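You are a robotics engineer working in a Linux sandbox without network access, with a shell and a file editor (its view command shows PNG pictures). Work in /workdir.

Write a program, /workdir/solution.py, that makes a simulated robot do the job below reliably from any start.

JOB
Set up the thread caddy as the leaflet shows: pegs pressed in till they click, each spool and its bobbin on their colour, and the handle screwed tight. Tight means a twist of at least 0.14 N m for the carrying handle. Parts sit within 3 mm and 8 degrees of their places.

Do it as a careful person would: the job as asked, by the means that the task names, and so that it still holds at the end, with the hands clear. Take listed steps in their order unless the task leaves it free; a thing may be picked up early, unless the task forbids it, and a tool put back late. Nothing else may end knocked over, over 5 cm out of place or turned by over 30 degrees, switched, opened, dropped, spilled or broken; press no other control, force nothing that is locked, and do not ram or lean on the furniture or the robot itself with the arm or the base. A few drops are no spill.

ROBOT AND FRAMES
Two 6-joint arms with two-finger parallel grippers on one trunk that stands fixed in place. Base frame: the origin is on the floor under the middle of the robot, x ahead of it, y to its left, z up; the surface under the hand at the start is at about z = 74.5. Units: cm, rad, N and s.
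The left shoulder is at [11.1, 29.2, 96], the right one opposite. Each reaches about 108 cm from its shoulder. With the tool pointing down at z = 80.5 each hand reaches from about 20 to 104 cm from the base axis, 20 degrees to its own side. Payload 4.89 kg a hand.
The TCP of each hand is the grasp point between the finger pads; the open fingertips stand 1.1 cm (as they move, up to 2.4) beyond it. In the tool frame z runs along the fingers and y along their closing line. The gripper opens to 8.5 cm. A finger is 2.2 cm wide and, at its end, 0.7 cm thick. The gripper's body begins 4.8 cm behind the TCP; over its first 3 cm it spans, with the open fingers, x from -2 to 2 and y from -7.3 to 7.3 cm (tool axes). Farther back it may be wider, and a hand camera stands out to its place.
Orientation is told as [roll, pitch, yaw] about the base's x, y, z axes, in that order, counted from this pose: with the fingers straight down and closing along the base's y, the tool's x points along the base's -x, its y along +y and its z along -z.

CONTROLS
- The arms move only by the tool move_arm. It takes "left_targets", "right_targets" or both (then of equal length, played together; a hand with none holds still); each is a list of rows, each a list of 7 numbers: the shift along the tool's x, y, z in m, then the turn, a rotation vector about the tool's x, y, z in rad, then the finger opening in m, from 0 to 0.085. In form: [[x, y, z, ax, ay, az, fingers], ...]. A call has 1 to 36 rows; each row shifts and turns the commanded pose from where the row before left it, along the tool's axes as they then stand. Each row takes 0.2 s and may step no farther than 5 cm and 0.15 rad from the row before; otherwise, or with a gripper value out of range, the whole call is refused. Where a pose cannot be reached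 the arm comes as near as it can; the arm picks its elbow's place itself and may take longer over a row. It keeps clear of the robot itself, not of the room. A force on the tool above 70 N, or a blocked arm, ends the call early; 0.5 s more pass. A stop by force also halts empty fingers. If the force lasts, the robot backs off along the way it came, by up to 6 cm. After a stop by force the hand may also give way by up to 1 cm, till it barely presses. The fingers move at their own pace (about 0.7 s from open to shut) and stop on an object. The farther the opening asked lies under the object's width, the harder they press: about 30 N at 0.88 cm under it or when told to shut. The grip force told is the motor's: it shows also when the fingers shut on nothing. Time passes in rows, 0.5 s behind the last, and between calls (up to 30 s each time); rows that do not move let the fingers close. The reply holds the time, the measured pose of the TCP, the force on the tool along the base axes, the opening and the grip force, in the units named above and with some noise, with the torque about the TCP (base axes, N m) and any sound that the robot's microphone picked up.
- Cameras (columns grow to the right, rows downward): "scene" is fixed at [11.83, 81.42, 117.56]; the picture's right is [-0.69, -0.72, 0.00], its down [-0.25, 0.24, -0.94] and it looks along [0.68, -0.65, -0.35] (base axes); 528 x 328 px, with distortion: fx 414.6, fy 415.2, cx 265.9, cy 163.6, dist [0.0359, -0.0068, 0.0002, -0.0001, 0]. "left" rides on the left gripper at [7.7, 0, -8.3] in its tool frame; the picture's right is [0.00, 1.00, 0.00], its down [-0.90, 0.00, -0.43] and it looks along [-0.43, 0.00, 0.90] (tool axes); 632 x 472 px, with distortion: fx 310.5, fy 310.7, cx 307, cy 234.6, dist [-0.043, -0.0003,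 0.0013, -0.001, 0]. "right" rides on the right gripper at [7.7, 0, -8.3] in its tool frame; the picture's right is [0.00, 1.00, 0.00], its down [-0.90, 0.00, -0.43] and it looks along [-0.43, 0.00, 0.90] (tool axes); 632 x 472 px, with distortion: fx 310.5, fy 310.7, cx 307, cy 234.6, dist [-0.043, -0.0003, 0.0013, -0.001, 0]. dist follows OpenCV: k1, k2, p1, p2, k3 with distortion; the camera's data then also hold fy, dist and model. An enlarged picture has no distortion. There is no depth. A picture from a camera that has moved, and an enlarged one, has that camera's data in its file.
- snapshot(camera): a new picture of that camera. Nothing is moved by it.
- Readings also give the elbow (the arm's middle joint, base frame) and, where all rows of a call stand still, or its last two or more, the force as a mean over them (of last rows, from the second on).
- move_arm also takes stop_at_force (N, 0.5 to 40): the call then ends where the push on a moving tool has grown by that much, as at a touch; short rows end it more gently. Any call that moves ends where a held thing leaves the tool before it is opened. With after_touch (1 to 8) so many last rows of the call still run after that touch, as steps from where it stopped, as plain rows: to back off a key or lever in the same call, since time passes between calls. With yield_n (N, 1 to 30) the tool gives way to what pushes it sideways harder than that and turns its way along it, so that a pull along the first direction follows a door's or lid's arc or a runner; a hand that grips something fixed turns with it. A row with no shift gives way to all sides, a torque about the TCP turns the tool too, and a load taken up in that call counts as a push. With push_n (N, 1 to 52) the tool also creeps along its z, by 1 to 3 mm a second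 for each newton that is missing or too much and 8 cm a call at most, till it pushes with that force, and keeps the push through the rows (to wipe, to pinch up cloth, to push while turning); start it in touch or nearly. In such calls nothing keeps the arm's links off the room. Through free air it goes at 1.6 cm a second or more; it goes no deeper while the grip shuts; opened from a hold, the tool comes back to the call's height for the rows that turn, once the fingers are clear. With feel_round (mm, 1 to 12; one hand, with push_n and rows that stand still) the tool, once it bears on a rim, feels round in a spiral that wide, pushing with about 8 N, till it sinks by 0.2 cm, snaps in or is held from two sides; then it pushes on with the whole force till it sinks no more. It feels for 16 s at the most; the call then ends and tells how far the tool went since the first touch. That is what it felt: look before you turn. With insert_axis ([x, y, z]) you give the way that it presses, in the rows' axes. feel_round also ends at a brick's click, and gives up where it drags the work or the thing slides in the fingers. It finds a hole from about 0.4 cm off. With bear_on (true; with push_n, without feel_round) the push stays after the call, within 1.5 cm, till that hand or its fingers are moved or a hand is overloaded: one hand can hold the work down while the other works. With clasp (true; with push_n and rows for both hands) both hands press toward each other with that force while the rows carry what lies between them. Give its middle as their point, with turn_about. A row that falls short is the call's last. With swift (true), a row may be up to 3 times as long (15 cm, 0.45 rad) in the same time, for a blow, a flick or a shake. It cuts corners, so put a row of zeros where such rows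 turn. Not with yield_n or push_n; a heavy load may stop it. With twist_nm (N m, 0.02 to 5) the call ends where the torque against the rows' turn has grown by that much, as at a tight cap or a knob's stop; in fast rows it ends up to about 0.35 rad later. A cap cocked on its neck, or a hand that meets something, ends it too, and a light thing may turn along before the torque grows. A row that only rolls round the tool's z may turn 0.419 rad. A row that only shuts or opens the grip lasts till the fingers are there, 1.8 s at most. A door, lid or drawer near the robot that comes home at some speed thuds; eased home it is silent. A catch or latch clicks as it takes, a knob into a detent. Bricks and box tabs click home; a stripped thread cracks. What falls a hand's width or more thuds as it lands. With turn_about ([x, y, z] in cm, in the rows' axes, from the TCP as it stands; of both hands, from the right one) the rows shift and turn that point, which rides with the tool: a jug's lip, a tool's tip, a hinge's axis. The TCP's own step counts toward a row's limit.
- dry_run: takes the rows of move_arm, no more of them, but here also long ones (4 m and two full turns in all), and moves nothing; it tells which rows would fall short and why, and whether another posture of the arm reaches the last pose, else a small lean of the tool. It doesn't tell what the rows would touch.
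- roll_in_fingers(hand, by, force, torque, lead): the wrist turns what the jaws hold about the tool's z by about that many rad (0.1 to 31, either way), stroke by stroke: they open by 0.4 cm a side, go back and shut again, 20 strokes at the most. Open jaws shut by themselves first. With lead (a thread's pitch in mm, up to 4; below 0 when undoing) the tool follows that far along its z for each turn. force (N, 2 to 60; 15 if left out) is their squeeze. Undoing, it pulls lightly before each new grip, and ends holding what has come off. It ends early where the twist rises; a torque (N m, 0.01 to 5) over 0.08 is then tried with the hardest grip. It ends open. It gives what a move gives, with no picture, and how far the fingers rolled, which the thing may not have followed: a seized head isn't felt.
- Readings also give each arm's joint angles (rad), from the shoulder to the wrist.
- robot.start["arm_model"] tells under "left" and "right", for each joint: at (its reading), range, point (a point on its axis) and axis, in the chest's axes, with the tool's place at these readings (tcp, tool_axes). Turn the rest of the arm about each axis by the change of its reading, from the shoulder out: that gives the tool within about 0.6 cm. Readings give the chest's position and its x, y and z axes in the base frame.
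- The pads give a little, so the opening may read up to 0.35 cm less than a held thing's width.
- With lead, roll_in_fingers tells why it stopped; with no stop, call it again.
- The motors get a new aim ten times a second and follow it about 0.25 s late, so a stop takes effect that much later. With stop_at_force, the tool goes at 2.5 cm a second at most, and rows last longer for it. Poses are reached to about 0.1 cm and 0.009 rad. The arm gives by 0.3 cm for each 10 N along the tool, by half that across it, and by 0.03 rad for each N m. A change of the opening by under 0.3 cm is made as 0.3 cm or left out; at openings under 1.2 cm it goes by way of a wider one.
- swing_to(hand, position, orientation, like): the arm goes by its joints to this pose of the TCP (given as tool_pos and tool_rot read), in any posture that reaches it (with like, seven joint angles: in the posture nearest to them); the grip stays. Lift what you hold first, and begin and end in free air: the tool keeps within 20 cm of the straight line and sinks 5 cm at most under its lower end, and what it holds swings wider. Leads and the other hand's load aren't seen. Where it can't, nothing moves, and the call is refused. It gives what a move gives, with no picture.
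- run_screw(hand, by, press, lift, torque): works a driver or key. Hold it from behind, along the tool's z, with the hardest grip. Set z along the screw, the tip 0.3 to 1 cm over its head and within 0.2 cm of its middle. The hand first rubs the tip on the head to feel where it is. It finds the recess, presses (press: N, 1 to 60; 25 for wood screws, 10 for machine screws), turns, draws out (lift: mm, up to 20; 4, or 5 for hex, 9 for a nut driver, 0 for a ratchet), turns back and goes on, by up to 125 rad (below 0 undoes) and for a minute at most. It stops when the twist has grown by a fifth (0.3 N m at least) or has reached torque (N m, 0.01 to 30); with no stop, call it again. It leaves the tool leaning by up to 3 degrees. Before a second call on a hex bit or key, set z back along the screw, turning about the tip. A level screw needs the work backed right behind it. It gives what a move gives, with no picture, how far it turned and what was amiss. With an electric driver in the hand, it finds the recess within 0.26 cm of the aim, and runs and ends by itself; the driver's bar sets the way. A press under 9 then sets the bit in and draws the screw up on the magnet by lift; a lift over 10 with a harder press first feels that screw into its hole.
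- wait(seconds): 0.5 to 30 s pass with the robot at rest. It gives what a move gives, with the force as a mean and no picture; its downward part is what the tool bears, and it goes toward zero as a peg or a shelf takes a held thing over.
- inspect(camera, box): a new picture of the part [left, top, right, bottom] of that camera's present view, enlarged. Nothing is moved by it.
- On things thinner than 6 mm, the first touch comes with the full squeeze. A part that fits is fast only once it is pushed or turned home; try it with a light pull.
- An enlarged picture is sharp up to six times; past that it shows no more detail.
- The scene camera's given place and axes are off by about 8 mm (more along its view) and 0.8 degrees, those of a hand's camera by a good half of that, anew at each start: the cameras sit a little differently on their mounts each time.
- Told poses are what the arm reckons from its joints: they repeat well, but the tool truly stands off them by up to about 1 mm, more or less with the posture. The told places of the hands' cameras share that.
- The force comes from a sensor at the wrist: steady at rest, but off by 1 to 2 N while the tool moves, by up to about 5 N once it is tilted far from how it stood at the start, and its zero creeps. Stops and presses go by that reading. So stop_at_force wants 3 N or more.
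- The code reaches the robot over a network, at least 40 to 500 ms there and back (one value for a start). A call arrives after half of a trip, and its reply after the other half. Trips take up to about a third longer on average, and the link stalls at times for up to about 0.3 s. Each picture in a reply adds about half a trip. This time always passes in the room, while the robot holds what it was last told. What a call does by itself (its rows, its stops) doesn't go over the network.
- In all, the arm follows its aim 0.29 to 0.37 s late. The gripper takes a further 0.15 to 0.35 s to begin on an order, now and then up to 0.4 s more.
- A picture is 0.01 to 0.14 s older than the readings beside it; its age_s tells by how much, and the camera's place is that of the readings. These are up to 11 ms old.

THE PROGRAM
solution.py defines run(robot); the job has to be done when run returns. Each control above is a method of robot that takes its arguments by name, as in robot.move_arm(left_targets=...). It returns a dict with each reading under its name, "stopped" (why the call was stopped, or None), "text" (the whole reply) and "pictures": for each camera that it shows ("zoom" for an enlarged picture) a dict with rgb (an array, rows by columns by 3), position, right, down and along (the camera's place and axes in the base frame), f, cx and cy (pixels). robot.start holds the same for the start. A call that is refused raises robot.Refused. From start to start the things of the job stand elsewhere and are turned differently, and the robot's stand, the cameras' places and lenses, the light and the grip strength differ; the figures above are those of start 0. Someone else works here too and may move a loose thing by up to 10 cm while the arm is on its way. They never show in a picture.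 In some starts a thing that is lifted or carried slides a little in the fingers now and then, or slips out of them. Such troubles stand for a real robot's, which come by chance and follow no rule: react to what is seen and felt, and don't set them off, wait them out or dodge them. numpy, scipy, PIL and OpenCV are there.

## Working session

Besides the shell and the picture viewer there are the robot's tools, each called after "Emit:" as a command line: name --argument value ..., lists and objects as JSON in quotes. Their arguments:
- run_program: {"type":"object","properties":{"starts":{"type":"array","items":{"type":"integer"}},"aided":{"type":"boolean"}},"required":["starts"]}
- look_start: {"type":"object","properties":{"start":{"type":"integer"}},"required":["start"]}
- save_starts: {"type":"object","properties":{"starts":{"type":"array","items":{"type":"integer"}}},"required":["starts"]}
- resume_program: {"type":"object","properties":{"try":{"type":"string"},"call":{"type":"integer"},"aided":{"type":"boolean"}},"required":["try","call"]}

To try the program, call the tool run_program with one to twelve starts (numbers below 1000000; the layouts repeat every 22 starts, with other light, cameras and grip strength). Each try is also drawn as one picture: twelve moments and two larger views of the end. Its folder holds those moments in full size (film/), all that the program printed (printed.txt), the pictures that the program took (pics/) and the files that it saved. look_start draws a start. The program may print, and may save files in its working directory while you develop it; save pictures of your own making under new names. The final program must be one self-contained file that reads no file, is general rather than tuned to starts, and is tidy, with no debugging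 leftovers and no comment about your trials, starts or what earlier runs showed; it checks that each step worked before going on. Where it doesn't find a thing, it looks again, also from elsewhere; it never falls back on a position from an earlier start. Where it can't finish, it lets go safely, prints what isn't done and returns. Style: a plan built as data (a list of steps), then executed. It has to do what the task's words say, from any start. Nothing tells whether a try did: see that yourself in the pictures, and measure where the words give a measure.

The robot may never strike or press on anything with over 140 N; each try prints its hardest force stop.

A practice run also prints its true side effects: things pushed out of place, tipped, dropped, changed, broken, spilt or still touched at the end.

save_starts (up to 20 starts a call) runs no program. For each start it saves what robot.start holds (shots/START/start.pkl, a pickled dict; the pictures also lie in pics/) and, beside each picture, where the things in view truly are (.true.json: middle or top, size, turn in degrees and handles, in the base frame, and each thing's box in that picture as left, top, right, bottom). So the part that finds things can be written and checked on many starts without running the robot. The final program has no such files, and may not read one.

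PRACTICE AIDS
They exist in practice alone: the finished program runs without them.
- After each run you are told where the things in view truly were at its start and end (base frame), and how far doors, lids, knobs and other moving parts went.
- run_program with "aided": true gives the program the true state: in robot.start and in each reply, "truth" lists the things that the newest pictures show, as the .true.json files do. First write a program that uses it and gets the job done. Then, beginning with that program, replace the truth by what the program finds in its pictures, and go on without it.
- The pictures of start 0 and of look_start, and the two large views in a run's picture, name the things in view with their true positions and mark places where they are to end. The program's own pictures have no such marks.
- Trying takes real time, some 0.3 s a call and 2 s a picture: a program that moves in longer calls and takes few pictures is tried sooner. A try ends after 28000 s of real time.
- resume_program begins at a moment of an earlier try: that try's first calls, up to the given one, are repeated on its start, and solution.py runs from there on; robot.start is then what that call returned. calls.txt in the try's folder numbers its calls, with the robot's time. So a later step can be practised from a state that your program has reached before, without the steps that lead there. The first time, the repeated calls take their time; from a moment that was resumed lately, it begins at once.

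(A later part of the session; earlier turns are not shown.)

View /workdir/v/s.png

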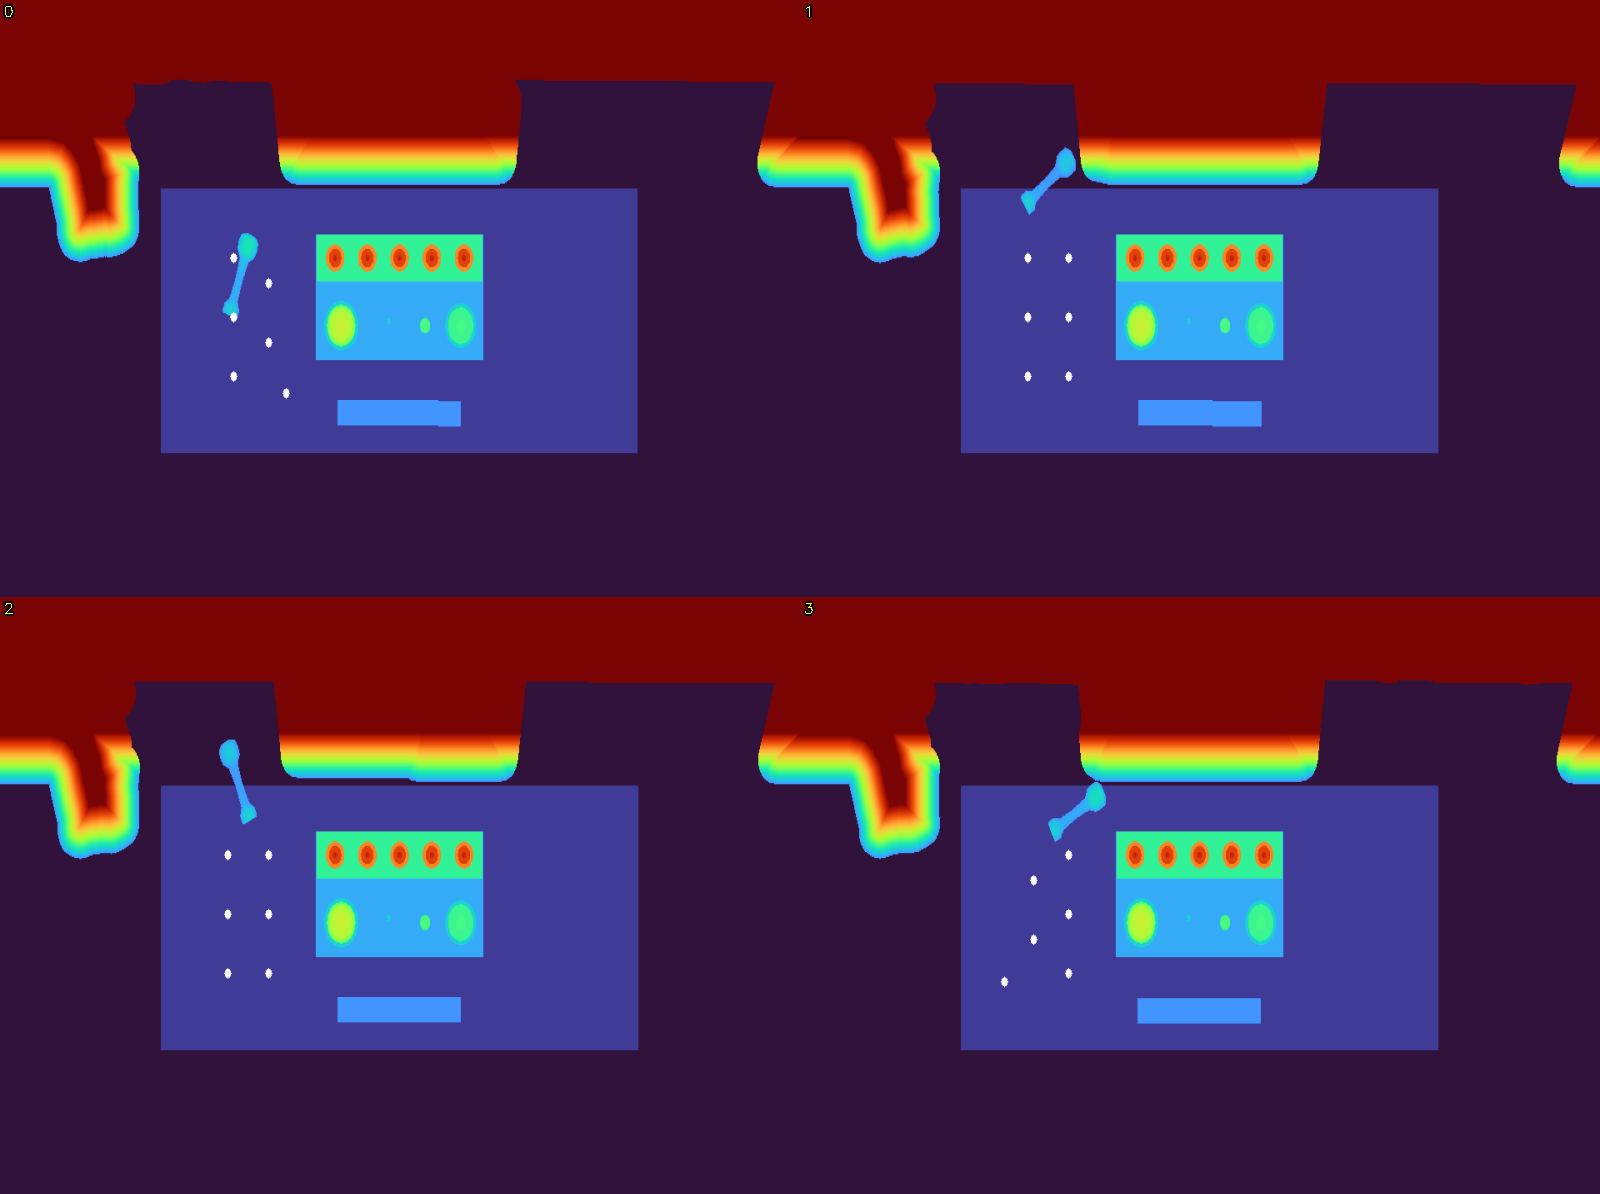

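```bash
cd /workdir && wc -l src/* && cat src/a_geometry.py src/b_parts.py
```

```text
  234 src/a_geometry.py
  108 src/b_parts.py
  266 src/c_vision.py
   47 src/d_finding.py
  103 src/d_ground.py
  211 src/d_parts.py
  200 src/e_arm.py
   98 src/f_scene.py
  221 src/g_planning.py
  442 src/h_worker.py
   32 src/z_plan.py
 1962 total
"""Sets up the thread caddy as its leaflet shows. Lengths are in cm, in the robot's base frame."""
import copy
import functools
import itertools
from dataclasses import dataclass, field, replace

import cv2
import numpy as np
from scipy.spatial.transform import Rotation

X, Y, Z = np.eye(3)
TABLE_Z = 74.5
MAT_Z = 75.2
COLOURS = ("red", "yellow", "green", "blue", "purple")


class Trouble(Exception):
    """A step did not work out."""


class Lost(Trouble):
    """Things are not where they were thought to be."""


# ---------------------------------------------------------------- geometry

def unit(v):
    return v / np.maximum(np.linalg.norm(v, axis=-1, keepdims=True), 1e-9)


def turn(vector):
    return Rotation.from_rotvec(vector).as_matrix()


def angle_between(a, b):
    return float(np.arccos(np.clip(unit(a) @ unit(b), -1, 1)))


def wrapped(angle):
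    return (angle + np.pi) % (2 * np.pi) - np.pi


def swing(a, b):
    """The shortest rotation that takes direction a to direction b."""
    pivot = np.cross(a, b)
    return turn(unit(pivot if np.linalg.norm(pivot) > 1e-7 else X) * angle_between(a, b))


def spread(length, step, least=1):
    """Evenly spaced fractions of a length, about a step apart."""
    count = max(least, int(np.ceil(length / step)))
    return (np.arange(count) + 0.5) / count


def within(points, low, high):
    inside = (points > low) & (points < high)
    return functools.reduce(np.logical_and, np.moveaxis(inside, -1, 0))


class Lathe:
    """A solid of revolution about z.

    Its outline runs from the bottom outward and up, as (radius, height, paint of the following
    side, whether the corner shows as an edge).
    """

    CELL = 0.01

    def __init__(self, outline, at=(0, 0, 0)):
        self.corners = np.array([c[:2] for c in outline], float)
        self.paints = [c[2] for c in outline]
        self.rims = [c[3] for c in outline]
        self.at = np.array(at, float)
        cells = np.round(self.corners / self.CELL).astype(np.int32) + [0, 4]
        filled = np.zeros(tuple(cells.max(0)[::-1] + 5), np.uint8)
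        cv2.fillPoly(filled, [cells], 1)
        self.filled = cv2.erode(filled, np.ones((5, 5), np.uint8)) > 0

    def contains(self, points):
        p = points - self.at
        row = np.clip(p[..., 2] / self.CELL + 4.5, 0, self.filled.shape[0] - 1).astype(int)
        col = np.minimum(np.hypot(p[..., 0], p[..., 1]) / self.CELL + 0.5, self.filled.shape[1] - 1)
        return self.filled[row, col.astype(int)]

    def sides(self):
        for a, b, paint in zip(self.corners, np.roll(self.corners, -1, 0), self.paints):
            if max(a[0], b[0]) > 0:
                yield a, b, unit(np.array([b[1] - a[1], a[0] - b[0]])), paint

    def edges(self, eye, step):
        """Points and directions of the rims and of the contours that an eye there would see."""
        eye = eye - self.at
        points, directions = [], []
        normals = unit((np.roll(self.corners, -1, 0) - self.corners)[:, ::-1] * [1, -1])
        for (r, h), shows, before, after in zip(self.corners, self.rims, np.roll(normals, 1, 0), normals):
            if r > 0:
                a = 2 * np.pi * spread(2 * np.pi * r, step, 20)
                to_eye = np.c_[eye[0] * np.cos(a) + eye[1] * np.sin(a) - r, np.full_like(a, eye[2] - h)]
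                a = a[shows | ((to_eye @ before) * (to_eye @ after) < 0)]
                points.append(np.c_[r * np.cos(a), r * np.sin(a), np.full_like(a, h)])
                directions.append(np.c_[-np.sin(a), np.cos(a), 0 * a])
        for a, b, normal, _ in self.sides():
            if normal[0] < 0.1 or np.linalg.norm(b - a) < 0.2:
                continue
            cosine = (normal @ a - normal[1] * eye[2]) / (normal[0] * np.hypot(*eye[:2]) + 1e-9)
            if abs(cosine) < 0.97:
                r, h = (a + np.outer(spread(np.linalg.norm(b - a), step), b - a)).T
                for side in (-1, 1):
                    t = np.arctan2(eye[1], eye[0]) + side * np.arccos(cosine)
                    points.append(np.c_[r * np.cos(t), r * np.sin(t), h])
                    along = unit(np.r_[(b - a)[0] * np.cos(t), (b - a)[0] * np.sin(t), (b - a)[1]])
                    directions.append(np.tile(along, (len(r), 1)))
        return np.concatenate(points) + self.at, np.concatenate(directions)

    def surface(self, step):
        """Points spread over the surface, and the paint and the normal at each."""
        points, paints, normals = [], [], []
        for a, b, (outward, upward), paint in self.sides():
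            for r, h in a + np.outer(spread(np.linalg.norm(b - a), step), b - a):
                t = 2 * np.pi * spread(2 * np.pi * r, step, 4)
                points.append(np.c_[r * np.cos(t), r * np.sin(t), np.full_like(t, h)])
                normals.append(np.c_[outward * np.cos(t), outward * np.sin(t), np.full_like(t, upward)])
                paints += [paint] * len(t)
        return np.concatenate(points) + self.at, np.array(paints), np.concatenate(normals)


class Box:
    """A block between two values of each of x, y and z."""

    def __init__(self, xs, ys, zs, paint="wood"):
        self.low, self.high = np.sort(np.array([xs, ys, zs], float), 1).T
        self.paint = paint

    def contains(self, points):
        return within(points, self.low + 0.02, self.high - 0.02)

    def edges(self, eye, step):
        """Points and directions of the edges of the top."""
        points, directions = [], []
        for along, across in ((0, 1), (1, 0)):
            size = self.high[along] - self.low[along]
            for limit in (self.low, self.high):
                line = np.tile(self.high, (len(spread(size, 2 * step)), 1))
                line[:, along] -= size * spread(size, 2 * step)
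                line[:, across] = limit[across]
                points.append(line)
                directions.append(np.tile(np.eye(3)[along], (len(line), 1)))
        return np.concatenate(points), np.concatenate(directions)

    def surface(self, step):
        lines = [np.linspace(a, b, int(np.ceil((b - a) / step)) + 1) for a, b in zip(self.low, self.high)]
        grid = np.stack(np.meshgrid(*lines), -1).reshape(-1, 3)
        points = grid[~self.contains(grid)]
        normals = unit(points - np.clip(points, self.low + 0.02, self.high - 0.02))
        return points, np.full(len(points), self.paint), normals


class Shape:
    """Solids that make up one rigid thing. A round part has its foot at the origin and its axis along z."""

    def __init__(self, *solids):
        self.solids = solids
        self._surfaces = {}
        points = self.surface(0.5)[0]
        self.low, self.high = points.min(0) - 0.3, points.max(0) + 0.3
        self.size = float(np.linalg.norm(self.high - self.low))
        if isinstance(solids[0], Lathe):
            self.radius, self.height = solids[0].corners.max(0)

    def surface(self, step):
        if step not in self._surfaces:
            self._surfaces[step] = [np.concatenate(pieces) for pieces in zip(*(s.surface(step) for s in self.solids))]
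        return self._surfaces[step]

    def contains(self, points):
        inside = within(points, self.low, self.high)
        near = points[inside]
        inside[inside] = np.any([s.contains(near) for s in self.solids], 0)
        return inside


@dataclass
class Body:
    """A shape at a place, with its axes as the columns of a rotation."""

    shape: Shape
    place: np.ndarray
    axes: np.ndarray = field(default_factory=lambda: np.eye(3))
    colour: str = ""

    @property
    def axis(self):
        return self.axes[:, 2]

    @property
    def middle(self):
        return self.to_base((self.shape.low + self.shape.high) / 2)

    @property
    def yaw(self):
        return float(np.arctan2(self.axes[1, 0], self.axes[0, 0]))

    def to_base(self, points):
        return np.asarray(points, float) @ self.axes.T + self.place

    def to_local(self, points):
        return (np.asarray(points, float) - self.place) @ self.axes

    def moved(self, shift, rotation=np.eye(3), about=None):
        about = self.middle if about is None else about
        return replace(self, place=about + rotation @ (self.place - about) + shift, axes=rotation @ self.axes)

    def points(self, step=0.25):
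        return self.to_base(self.shape.surface(step)[0])

    def edges(self, eye, step):
        points, directions = zip(*(s.edges(self.to_local(eye), step) for s in self.shape.solids))
        return self.to_base(np.concatenate(points)), np.concatenate(directions) @ self.axes.T


def hidden(points, eye, bodies):
    """Which points the bodies hide from an eye."""
    covered = np.zeros(len(points), bool)
    rays, distances = unit(eye - points), np.linalg.norm(eye - points, axis=1)
    for body in bodies:
        size = body.shape.size / 2
        to_body = body.middle - points
        nearest = (to_body * rays).sum(1)
        near = ~covered & ((to_body ** 2).sum(1) - nearest ** 2 < size ** 2) & (nearest > -size)
        if near.any():
            steps = np.r_[0.05, 0.1, 0.17, np.arange(0.27, min(nearest[near].max() + size, distances.min() - 2), 0.25)]
            samples = points[near, None] + steps[:, None] * rays[near, None]
            covered[near] = body.shape.contains(body.to_local(samples)).any(1)
    return covered


# ---------------------------------------------------------------- the kit

def reel(bore, flange, thick, thread, height, paint):
    return Shape(Lathe([(bore, 0, paint, True), (flange, 0, paint, True), (flange, thick, paint, True),
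                        (thread, thick, "thread", True), (thread, height - thick, paint, True),
                        (flange, height - thick, paint, True), (flange, height, paint, True),
                        (bore, height, "hole", True)]))


def turned(paint, *corners, at=(0, 0, 0)):
    return Lathe([(r, h, paint, bool(shows)) for r, h, shows in corners], at)


def ring(at, inner):
    return turned("brown", (inner, 0, 1), (inner + 0.4, 0, 1), (inner + 0.4, 0.8, 1), (inner, 0.8, 1), at=at)


PEG = Shape(turned("varnish", (0, 0, 0), (0.17, 0, 1), (0.295, 0.15, 0), (0.295, 7.65, 0), (0.17, 7.8, 1), (0, 7.8, 0)))
SPOOL = reel(0.39, 1.595, 0.4, 1.475, 4.4, "wood")
BOBBIN = reel(0.395, 1.045, 0.12, 0.965, 1.2, "metal")
PINCUSHION = Shape(Lathe([(0, 0, "brown", False), (2.49, 0, "brown", True), (2.49, 2.2, "cushion", True),
                          (2.4, 2.25, "cushion", False), (2.25, 2.9, "cushion", False), (1.75, 3.5, "cushion", False),
                          (0.95, 3.9, "cushion", False), (0, 4.0, "cushion", False)]))
THIMBLE = Shape(turned("metal", (0.72, 0, 1), (0.97, 0, 0), (0.97, 0.25, 1), (0.89, 0.25, 1), (0.86, 1.6, 0),
                       (0.77, 2.12, 1), (0, 2.3, 0), (0, 2.0, 0), (0.65, 1.9, 0)))
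TAPE = Shape(Lathe([(0, 0, "pink", False), (2.2, 0, "pink", True), (2.2, 1.83, "pink", True), (2.05, 2.0, "pink", True),
                    (0.8, 2.0, "metal", False), (0.8, 2.1, "metal", True), (0, 2.1, "metal", False)]))
HANDLE = Shape(turned("brown", (0.3, 0, 1), (1.34, 0, 1), (1.34, 1.2, 1), (1.2, 1.2, 0), (0.7, 2.0, 0), (0.58, 4.9, 0),
                      (0.78, 7.3, 0), (1.58, 8.25, 0), (1.69, 9.15, 0), (1.59, 10.05, 1), (0.85, 10.55, 0), (0, 10.55, 0),
                      (0, 1, 0), (0.3, 1, 0)))

# The caddy's frame has its origin on the mat under the green hole; x points to its back and y to its red end.
DECK, RISER = 2.0, 3.83
HOLES = {colour: np.array([0, 5.8 * (2 - i), RISER]) for i, colour in enumerate(COLOURS)}
BIG_RING, SMALL_RING = np.array([-8.4, 10.5, DECK]), np.array([-8.4, -11.0, DECK])
POST, STUD = np.array([-8.4, -4.6, DECK]), np.array([-7.8, 2.0, DECK])
CADDY = Shape(Box((-12.58, 2.9), (-14.97, 14.97), (0, DECK)), Box((-2.81, 2.81), (-14.8, 14.8), (DECK, RISER)),
              *[turned(colour, (0.31, 0, 0), (1.99, 0, 0), (1.99, 0.02, 1), (0.31, 0.02, 1), at=hole)
                for colour, hole in HOLES.items()],
              ring(BIG_RING, 2.59), ring(SMALL_RING, 2.29),
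              turned("brown", (0, 0, 0), (0.595, 0, 1), (0.595, 1.2, 1), (0.39, 1.4, 1), (0, 1.4, 0), at=POST),
              turned("metal", (0, 0, 0), (0.295, 0, 0), (0.295, 0.68, 0), (0.19, 0.8, 1), (0, 0.8, 0), at=STUD))
RACK_HOLES = [np.array([0, 4.5 * k, 1.6]) for k in (2, 1, 0, -1, -2)]
RACK_DEPTH = 1.3
RACK = Shape(Box((-1.5, 1.5), (-11, 11), (0, 1.6)),
             *[turned("hole", (0, 0, 0), (0.33, 0, 0), (0.33, 0.02, 1), (0, 0.02, 0), at=hole) for hole in RACK_HOLES])


@dataclass(frozen=True)
class Grip:
    """A place to take a part: the height on its axis, the width there, and how far the fingertips go past that point.

    The fingers may be set off by the offsets, to either side. They close across the axis, or else endwise.
    """

    height: float
    width: float
    reach: float
    cost: float
    offsets: tuple = (0, 0.5)
    endwise: bool = False


@dataclass(frozen=True)
class Kind:
    """A sort of loose part.

    It is spotted by a patch of its paint, of about the area given. Its entry is how far it goes down over, or
    into, the thing that takes it.
    """

    name: str
    shape: Shape
    paint: str
    patch: float
    reversible: bool
    entry: float
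    grips: tuple


KINDS = {kind.name: kind for kind in (
    Kind("pincushion", PINCUSHION, "cushion", 22, False, 0.8, (
        Grip(2.1, 4.98, 1.15, 0), Grip(2.1, 4.98, 0.85, 0.5), Grip(2.0, 4.98, 0.55, 2), Grip(1.3, 4.98, 1.0, 2),
        Grip(0.8, 4.98, 0.55, 3))),
    Kind("tape measure", TAPE, "pink", 20, False, 0.8, (
        Grip(1.8, 4.4, 0.85, 0), Grip(1.8, 4.4, 0.6, 1), Grip(1.0, 4.4, 0.8, 2), Grip(1.7, 4.4, 1.1, 2),
        Grip(0.4, 4.4, 0.6, 3))),
    Kind("spool", SPOOL, "thread", 8, True, 6.38, (
        Grip(4.2, 3.19, 2.2, 0), Grip(4.2, 3.19, 1.3, 0.6), Grip(3.0, 3.19, 1.3, 0.4), Grip(3.0, 3.19, 0.9, 0.6),
        Grip(3.0, 3.19, 0.6, 1.5), Grip(4.2, 3.19, 0.25, 5), Grip(2.2, 4.4, 0.9, 1, endwise=True),
        Grip(2.2, 4.4, -0.7, 3, endwise=True))),
    Kind("handle", HANDLE, "brown", 26, False, 0.8, (
        Grip(9.1, 3.38, 1.5, 0), Grip(9.1, 3.38, 0.9, 1.5), Grip(4.4, 1.25, 0.9, 0.2), Grip(4.4, 1.25, 0.6, 0.8),
        Grip(6.3, 1.45, 0.6, 2), Grip(0.6, 2.68, 0.9, 4))),
    Kind("peg", PEG, "varnish", 4, True, 1.42, (
        Grip(4.1, 0.6, 1.9, 0), Grip(4.1, 0.6, 1.1, 0.5), Grip(5.5, 0.6, 1.3, 1), Grip(5.5, 0.6, 0.6, 1.2),
        Grip(7.0, 0.6, 0.6, 2), Grip(3.9, 0.6, 0.14, 2, (0, 0.95)), Grip(5.5, 0.6, 0.14, 2.5, (0, 0.95)),
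        Grip(7.0, 0.6, 0.14, 4, (0, 0.95)), Grip(3.9, 7.8, 0.18, 4, (0, 0.5, 0.8, 1.0), True))),
    Kind("bobbin", BOBBIN, "thread", 1.3, True, 1.98, (
        Grip(1.1, 2.09, 0.95, 0), Grip(1.1, 2.09, 0.75, 0.5), Grip(1.1, 2.09, 0.55, 1.5), Grip(1.1, 2.09, 0.4, 3),
        Grip(0.6, 2.09, 0.6, 1), Grip(1.1, 2.09, 0.2, 5), Grip(0.6, 1.2, 0.6, 1, endwise=True),
        Grip(0.6, 1.2, 0.1, 3, endwise=True))),
    Kind("thimble", THIMBLE, "shine", 2.2, False, 1.4, (
        Grip(1.4, 1.76, 1.05, 0), Grip(1.4, 1.76, 0.75, 0.5), Grip(1.3, 1.76, 0.5, 1.5), Grip(1.3, 1.76, 0.35, 2.5),
        Grip(0.8, 1.8, 0.35, 3), Grip(1.15, 2.3, 0.5, 3, endwise=True))),
)}
```

```bash
cd /workdir && cat src/c_vision.py
```

```text
# ---------------------------------------------------------------- pictures

# The hue, saturation and value of each paint, in a picture where the mat is an even grey.
GREY = 120.0
PAINTS = {"red": ((-3, 13), (0.5, 1), (30, 400)), "yellow": ((45, 62), (0.5, 1), (40, 400)),
          "green": ((85, 155), (0.33, 1), (30, 400)), "blue": ((203, 232), (0.36, 1), (35, 400)),
          "purple": ((255, 295), (0.33, 1), (35, 400)), "cushion": ((-18, -6), (0.5, 1), (50, 400)),
          "pink": ((-38, -10), (0.2, 0.48), (75, 400)), "brown": ((12, 30), (0.38, 1), (25, 130)),
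          "varnish": ((12, 39), (0.38, 1), (25, 130)), "wood": ((31, 52), (0.17, 0.62), (105, 400)),
          "metal": ((-180, 180), (0, 0.14), (0, 400)), "shine": ((-180, 180), (0, 0.16), (172, 400)),
          "grey": ((-180, 180), (0, 0.05), (50, 180))}


def ramp(values, low, high):
    return np.clip((values - low) / (high - low), 0, 1)


def square(size):
    return np.ones((size, size), np.uint8)


def guess_white(rgb):
    """The gains that make a picture's large grey areas neutral and of a set brightness."""
    pixels = rgb[::4, ::4].reshape(-1, 3).astype(float)
    top = pixels.max(1)
    grey = pixels[(top > 60) & (top < 185) & (np.ptp(pixels, axis=1) < 0.27 * top)]
    return np.median(grey, 0) / GREY if len(grey) > 200 else np.ones(3)


def sample(image, pixels):
    """The image's values at these pixels, which may have any leading shape."""
    flat = pixels.reshape(-1, 2).astype(np.float32)
    width = 512
    padded = np.zeros((-(-len(flat) // width) * width or width, 2), np.float32)
    padded[:len(flat)] = flat
    values = cv2.remap(image, padded.reshape(-1, width, 2), None, cv2.INTER_LINEAR, borderMode=cv2.BORDER_REPLICATE)
    return values.reshape((-1,) + image.shape[2:])[:len(flat)].reshape(pixels.shape[:-1] + image.shape[2:])


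class View:
    """A picture with its camera. The mount is how far the camera sits off its told place and axes."""

    def __init__(self, picture, mount=np.zeros(6), blockers=(), white=np.ones(3)):
        u, _, v = np.linalg.svd(np.array([picture["right"], picture["down"], picture["along"]], float).T)
        self.told_eye, self.told_axes = np.array(picture["position"], float), u @ v
        self.focal = np.array([picture["f"], picture.get("fy", picture["f"])], float)
        self.centre = np.array([picture["cx"], picture["cy"]], float)
        self.dist = np.array(picture.get("dist", np.zeros(5)), float)
        self.rgb = picture["rgb"]
        self.size = np.array(self.rgb.shape[1::-1])
        self.blockers, self.white = list(blockers), white
        self.of_interest = True
        self.remount(mount)

    def remount(self, mount):
        self.eye = self.told_eye + self.told_axes @ mount[:3]
        self.axes = self.told_axes @ turn(mount[3:])

    def project(self, points):
        q = (points - self.eye) @ self.axes
        u, v = np.moveaxis(np.clip(q[..., :2] / np.maximum(q[..., 2:], 1e-3), -1.8, 1.8), -1, 0)
        k1, k2, p1, p2, k3 = self.dist
        r2 = u * u + v * v
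        radial = 1 + r2 * (k1 + r2 * (k2 + r2 * k3))
        return self.centre + self.focal * np.stack([u * radial + 2 * p1 * u * v + p2 * (r2 + 2 * u * u),
                                                    v * radial + 2 * p2 * u * v + p1 * (r2 + 2 * v * v)], -1)

    def rays(self, pixels):
        flat = (np.reshape(pixels, (-1, 1, 2)) - self.centre) / self.focal
        ideal = cv2.undistortPoints(flat, np.eye(3), self.dist).reshape(-1, 2)
        return unit(np.c_[ideal, np.ones(len(ideal))] @ self.axes.T)

    def on_level(self, pixels, height):
        rays = self.rays(pixels)
        return self.eye + rays * ((height - self.eye[2]) / np.minimum(rays[:, 2], -0.05))[:, None]

    def frames(self, points, margin=3):
        return within(self.project(points), margin, self.size - 1 - margin)

    def shows(self, points, bodies=()):
        seen = self.frames(points)
        seen[seen] = ~hidden(points[seen], self.eye, list(bodies) + self.blockers)
        return seen

    def pixel_size(self, point):
        return float((point - self.eye) @ self.axes[:, 2] / self.focal[0])

    def smoothed(self, sigma):
        """The picture, white balanced and blurred by about so many pixels."""
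        return self._smoothed(2 ** (round(2 * np.log2(max(sigma, 0.5))) / 2))

    @functools.lru_cache(maxsize=10)
    def _smoothed(self, sigma):
        return cv2.GaussianBlur(self.rgb * (1 / self.white).astype(np.float32), (0, 0), sigma)

    def likeness(self, paint):
        """How much each pixel looks like the paint, from 0 to 1."""
        hue, saturation, value = cv2.split(cv2.cvtColor(self.smoothed(1), cv2.COLOR_RGB2HSV))
        hues, saturations, values = PAINTS[paint]
        hue[hue > sum(hues) / 2 + 180] -= 360
        shares = [ramp(channel, low - soft, low) * ramp(channel, high + soft, high) for channel, (low, high), soft
                  in ((hue, hues, 6), (saturation, saturations, 0.12), (value, values, 20))]
        return shares[0] * shares[1] * shares[2]

    def grain(self, sigma):
        """At each pixel, the doubled direction across any edge, as a vector that is long where the edge is clear."""
        return self._grain(max(1, round(sigma)))

    @functools.lru_cache(maxsize=8)
    def _grain(self, sigma):
        dx, dy = (cv2.Sobel(self.smoothed(sigma), -1, *order, scale=sigma / 8) for order in ((1, 0), (0, 1)))
        xx, yy, xy = ((a * b) @ np.ones(3, np.float32) for a, b in ((dx, dx), (dy, dy), (dx, dy)))
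        return cv2.GaussianBlur(np.dstack([xx - yy, 2 * xy]) / (xx + yy + 7.0 ** 2)[..., None], (0, 0), sigma)

    def compare(self, earlier_views):
        """Narrows the interest to where this picture differs from the earlier one that was taken from the same place."""
        corners = self.size * np.array([[0.2, 0.2], [0.8, 0.2], [0.8, 0.8], [0.2, 0.8]])
        marks = self.on_level(corners, MAT_Z + 1)
        for earlier in earlier_views:
            if np.linalg.norm(earlier.eye - self.eye) < 1 and np.abs(earlier.project(marks) - corners).max() < 40:
                warp = cv2.getPerspectiveTransform(earlier.project(marks).astype(np.float32), corners.astype(np.float32))
                old = cv2.warpPerspective(earlier.smoothed(1), warp, self.size.tolist(), borderMode=cv2.BORDER_REPLICATE)
                old, new = np.log(old + 20), np.log(self.smoothed(1) + 20)
                old += np.median((new - old)[::4, ::4], (0, 1))
                changed = np.maximum(new - cv2.dilate(old, square(3)), cv2.erode(old, square(3)) - new).max(2) > 0.2
                self.of_interest = cv2.dilate(cv2.erode(changed.astype(np.uint8), square(3)), square(13)) > 0

    def focus(self, point, radius):
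        """Narrows the interest to what shows within a radius of a point."""
        centre = np.rint(self.project(point)).astype(int).tolist()
        self.of_interest = cv2.circle(np.zeros(self.rgb.shape[:2], np.uint8), centre, int(radius / self.pixel_size(point)), 1, -1) > 0


@dataclass
class Edges:
    """Model edge points, the directions across them, and how far off the picture's edges lie."""

    points: np.ndarray
    across: np.ndarray
    offsets: np.ndarray
    weights: np.ndarray


def match_edges(view, points, directions, reach):
    """Looks across each model edge point, up to the reach, for the likeliest edge in the picture."""
    across = unit(np.cross(directions, points - view.eye))
    pixel = view.pixel_size(points.mean(0))
    reach = max(reach, 2.5 * pixel)
    step = max(0.7 * pixel, reach / 12)
    offsets = step * np.arange(-int(reach / step) - 2, int(reach / step) + 3)
    image = view.smoothed(max(0.8, 0.7 * step / pixel))
    line = points[:, None] + offsets[:, None] * across[:, None]
    profile = sum(sample(image, view.project(line + k * step * directions[:, None])) for k in (-1.5, 0, 1.5)) / 3
    slope = np.linalg.norm(profile[:, 2:] - profile[:, :-2], axis=2)
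    before, here, after = slope[:, :-2], slope[:, 1:-1], slope[:, 2:]
    strength = here ** 2 / (here ** 2 + 8.0 ** 2) * ((here >= before) & (here > after))
    best = (strength * here ** 0.25 * np.exp(-(offsets[2:-2] / reach) ** 2)).argmax(1)
    at = np.arange(len(points)), best
    fine = 0.5 * (before - after)[at] / np.minimum((before - 2 * here + after)[at], -1e-6)
    return Edges(points, across, offsets[2:-2][best] + step * np.clip(fine, -1, 1), strength[at])


def seen_edges(body, view, others, step):
    points, directions = body.edges(view.eye, step)
    seen = view.shows(points, [body] + list(others))
    seen &= np.linalg.norm(np.cross(directions, unit(points - view.eye)), axis=1) > 0.2
    return points[seen], directions[seen]


def robust_solve(rows, offsets, weights, scale, so_far, spreads):
    """The small change that best explains the offsets, with the total change held near zero by its spreads."""
    change = np.zeros(rows.shape[1])
    weights = weights * min(1.0, 40 / max(weights.sum(), 1e-6)) / max(0.015, scale / 2) ** 2
    for width in (3 * scale, 2 * scale, scale, scale):
        w = weights / (1 + ((offsets - rows @ change) / width) ** 2) ** 2
        change = np.linalg.solve(rows.T @ (rows * w[:, None]) + np.diag(spreads ** -2.0),
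                                 rows.T @ (w * offsets) - so_far / spreads ** 2)
    return change


def fit(body, views, others, spreads, reaches=(0.25, 0.15, 0.08, 0.05, 0.04), frame=np.eye(3), step=0.2, pivot=None):
    """Moves a body until its edges lie on those of the pictures.

    The spreads say how far it may shift along and turn about the frame's axes; it turns about the pivot, a
    point of its own. Gives the body and the share of its visible edges that the pictures bear out.
    """
    spreads, so_far, support = np.array(spreads, float), np.zeros(6), 0.0
    for reach in reaches:
        outlines = [(view, *seen_edges(body, view, others, step)) for view in views]
        found = [match_edges(*outline, reach) for outline in outlines if len(outline[1]) >= 8]
        if not found:
            return body, 0.0
        about = body.middle if pivot is None else body.to_base(pivot)
        rows = np.concatenate([np.c_[e.across @ frame, np.cross(e.points - about, e.across) @ frame] for e in found])
        offsets, weights = np.concatenate([e.offsets for e in found]), np.concatenate([e.weights for e in found])
        scale = max(reach / 2, 0.6 * min(view.pixel_size(body.middle) for view in views))
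        change = robust_solve(rows, offsets, weights, scale, so_far, spreads)
        so_far += change
        body = body.moved(frame @ change[:3], turn(frame @ change[3:]), about)
        support = float(np.mean(weights * (np.abs(offsets - rows @ change) < 1.5 * scale)))
    return body, support


def seen_paints(body, view, others, step):
    """For each of the body's paints: points spread evenly over what shows of it, and how much that is.

    Metal has a colour of its own only where it mirrors the ceiling.
    """
    points, paints, normals = body.shape.surface(step)
    points, normals = body.to_base(points), normals @ body.axes.T
    rays = unit(view.eye - points)
    facing = (rays * normals).sum(1)
    mirrors_up = 2 * facing * normals[:, 2] - rays[:, 2] > 0.2
    seen = (facing > 0.1) & (paints != "hole") & ((paints != "metal") | mirrors_up)
    seen[seen] = view.shows(points[seen], [body] + list(others))
    for paint in sorted(set(paints[seen])):
        mine = seen & (paints == paint)
        area = np.cumsum(facing[mine])
        chosen = np.searchsorted(area, area[-1] * spread(min(len(area), 50), 1))
        yield body.colour if paint == "thread" else paint, points[mine][chosen], area[-1]


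def thinned(points, most):
    return points[np.linspace(0, len(points) - 1, min(most, len(points))).astype(int)]


def paint_match(body, views, others, shifts=np.zeros((1, 3))):
    """For each of the body's paints and each shift, how well the pictures agree. A thread has to show."""
    shares = {body.colour: [(np.full(len(shifts), 0.08), 0.5)]} if body.colour else {}
    for view in views:
        for paint, points, area in seen_paints(body, view, others, 0.25 if body.shape.size < 9 else 0.4):
            found = sample(view.likeness(paint), view.project(points + shifts[:, None])).mean(1)
            shares.setdefault(paint, []).append((found, area))
    means = [sum(found * area for found, area in seen) / sum(area for _, area in seen) for seen in shares.values()]
    return np.array(means or [np.zeros(len(shifts))])


def edge_match(view, points, directions, shifts, blur):
    """For each shift and model edge point, how well an edge of the picture runs along it there."""
    u, v = unit(view.project(points + 0.01 * directions) - view.project(points)).T
    grain = sample(view.grain(blur / view.pixel_size(points.mean(0))), view.project(points + shifts[:, None]))
    return grain[..., 0] * (v * v - u * u) - grain[..., 1] * 2 * u * v


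def slide(body, views, others, shifts, blur=0.1):
    """Tries the body at each shift. Gives it where its edges and paints agree best with the pictures, and how well."""
    agreement = []
    for view in views:
        points, directions = (thinned(a, 110) for a in seen_edges(body, view, others, 0.25))
        if len(points) >= 8:
            agreement.append(edge_match(view, points, directions, shifts, blur))
    if not agreement:
        return body, 0.0
    scores = 0.6 * np.concatenate(agreement, 1).mean(1) + 0.4 * paint_match(body, views, others, shifts).mean(0)
    return body.moved(shifts[scores.argmax()]), float(scores.max())


def disc(radius, step, first=X, second=Y):
    """Shifts that fill a disc."""
    line = step * np.arange(-int(radius / step), int(radius / step) + 1)
    a, b = (grid.ravel() for grid in np.meshgrid(line, line))
    inside = np.hypot(a, b) <= radius
    return np.outer(a[inside], first) + np.outer(b[inside], second)
```

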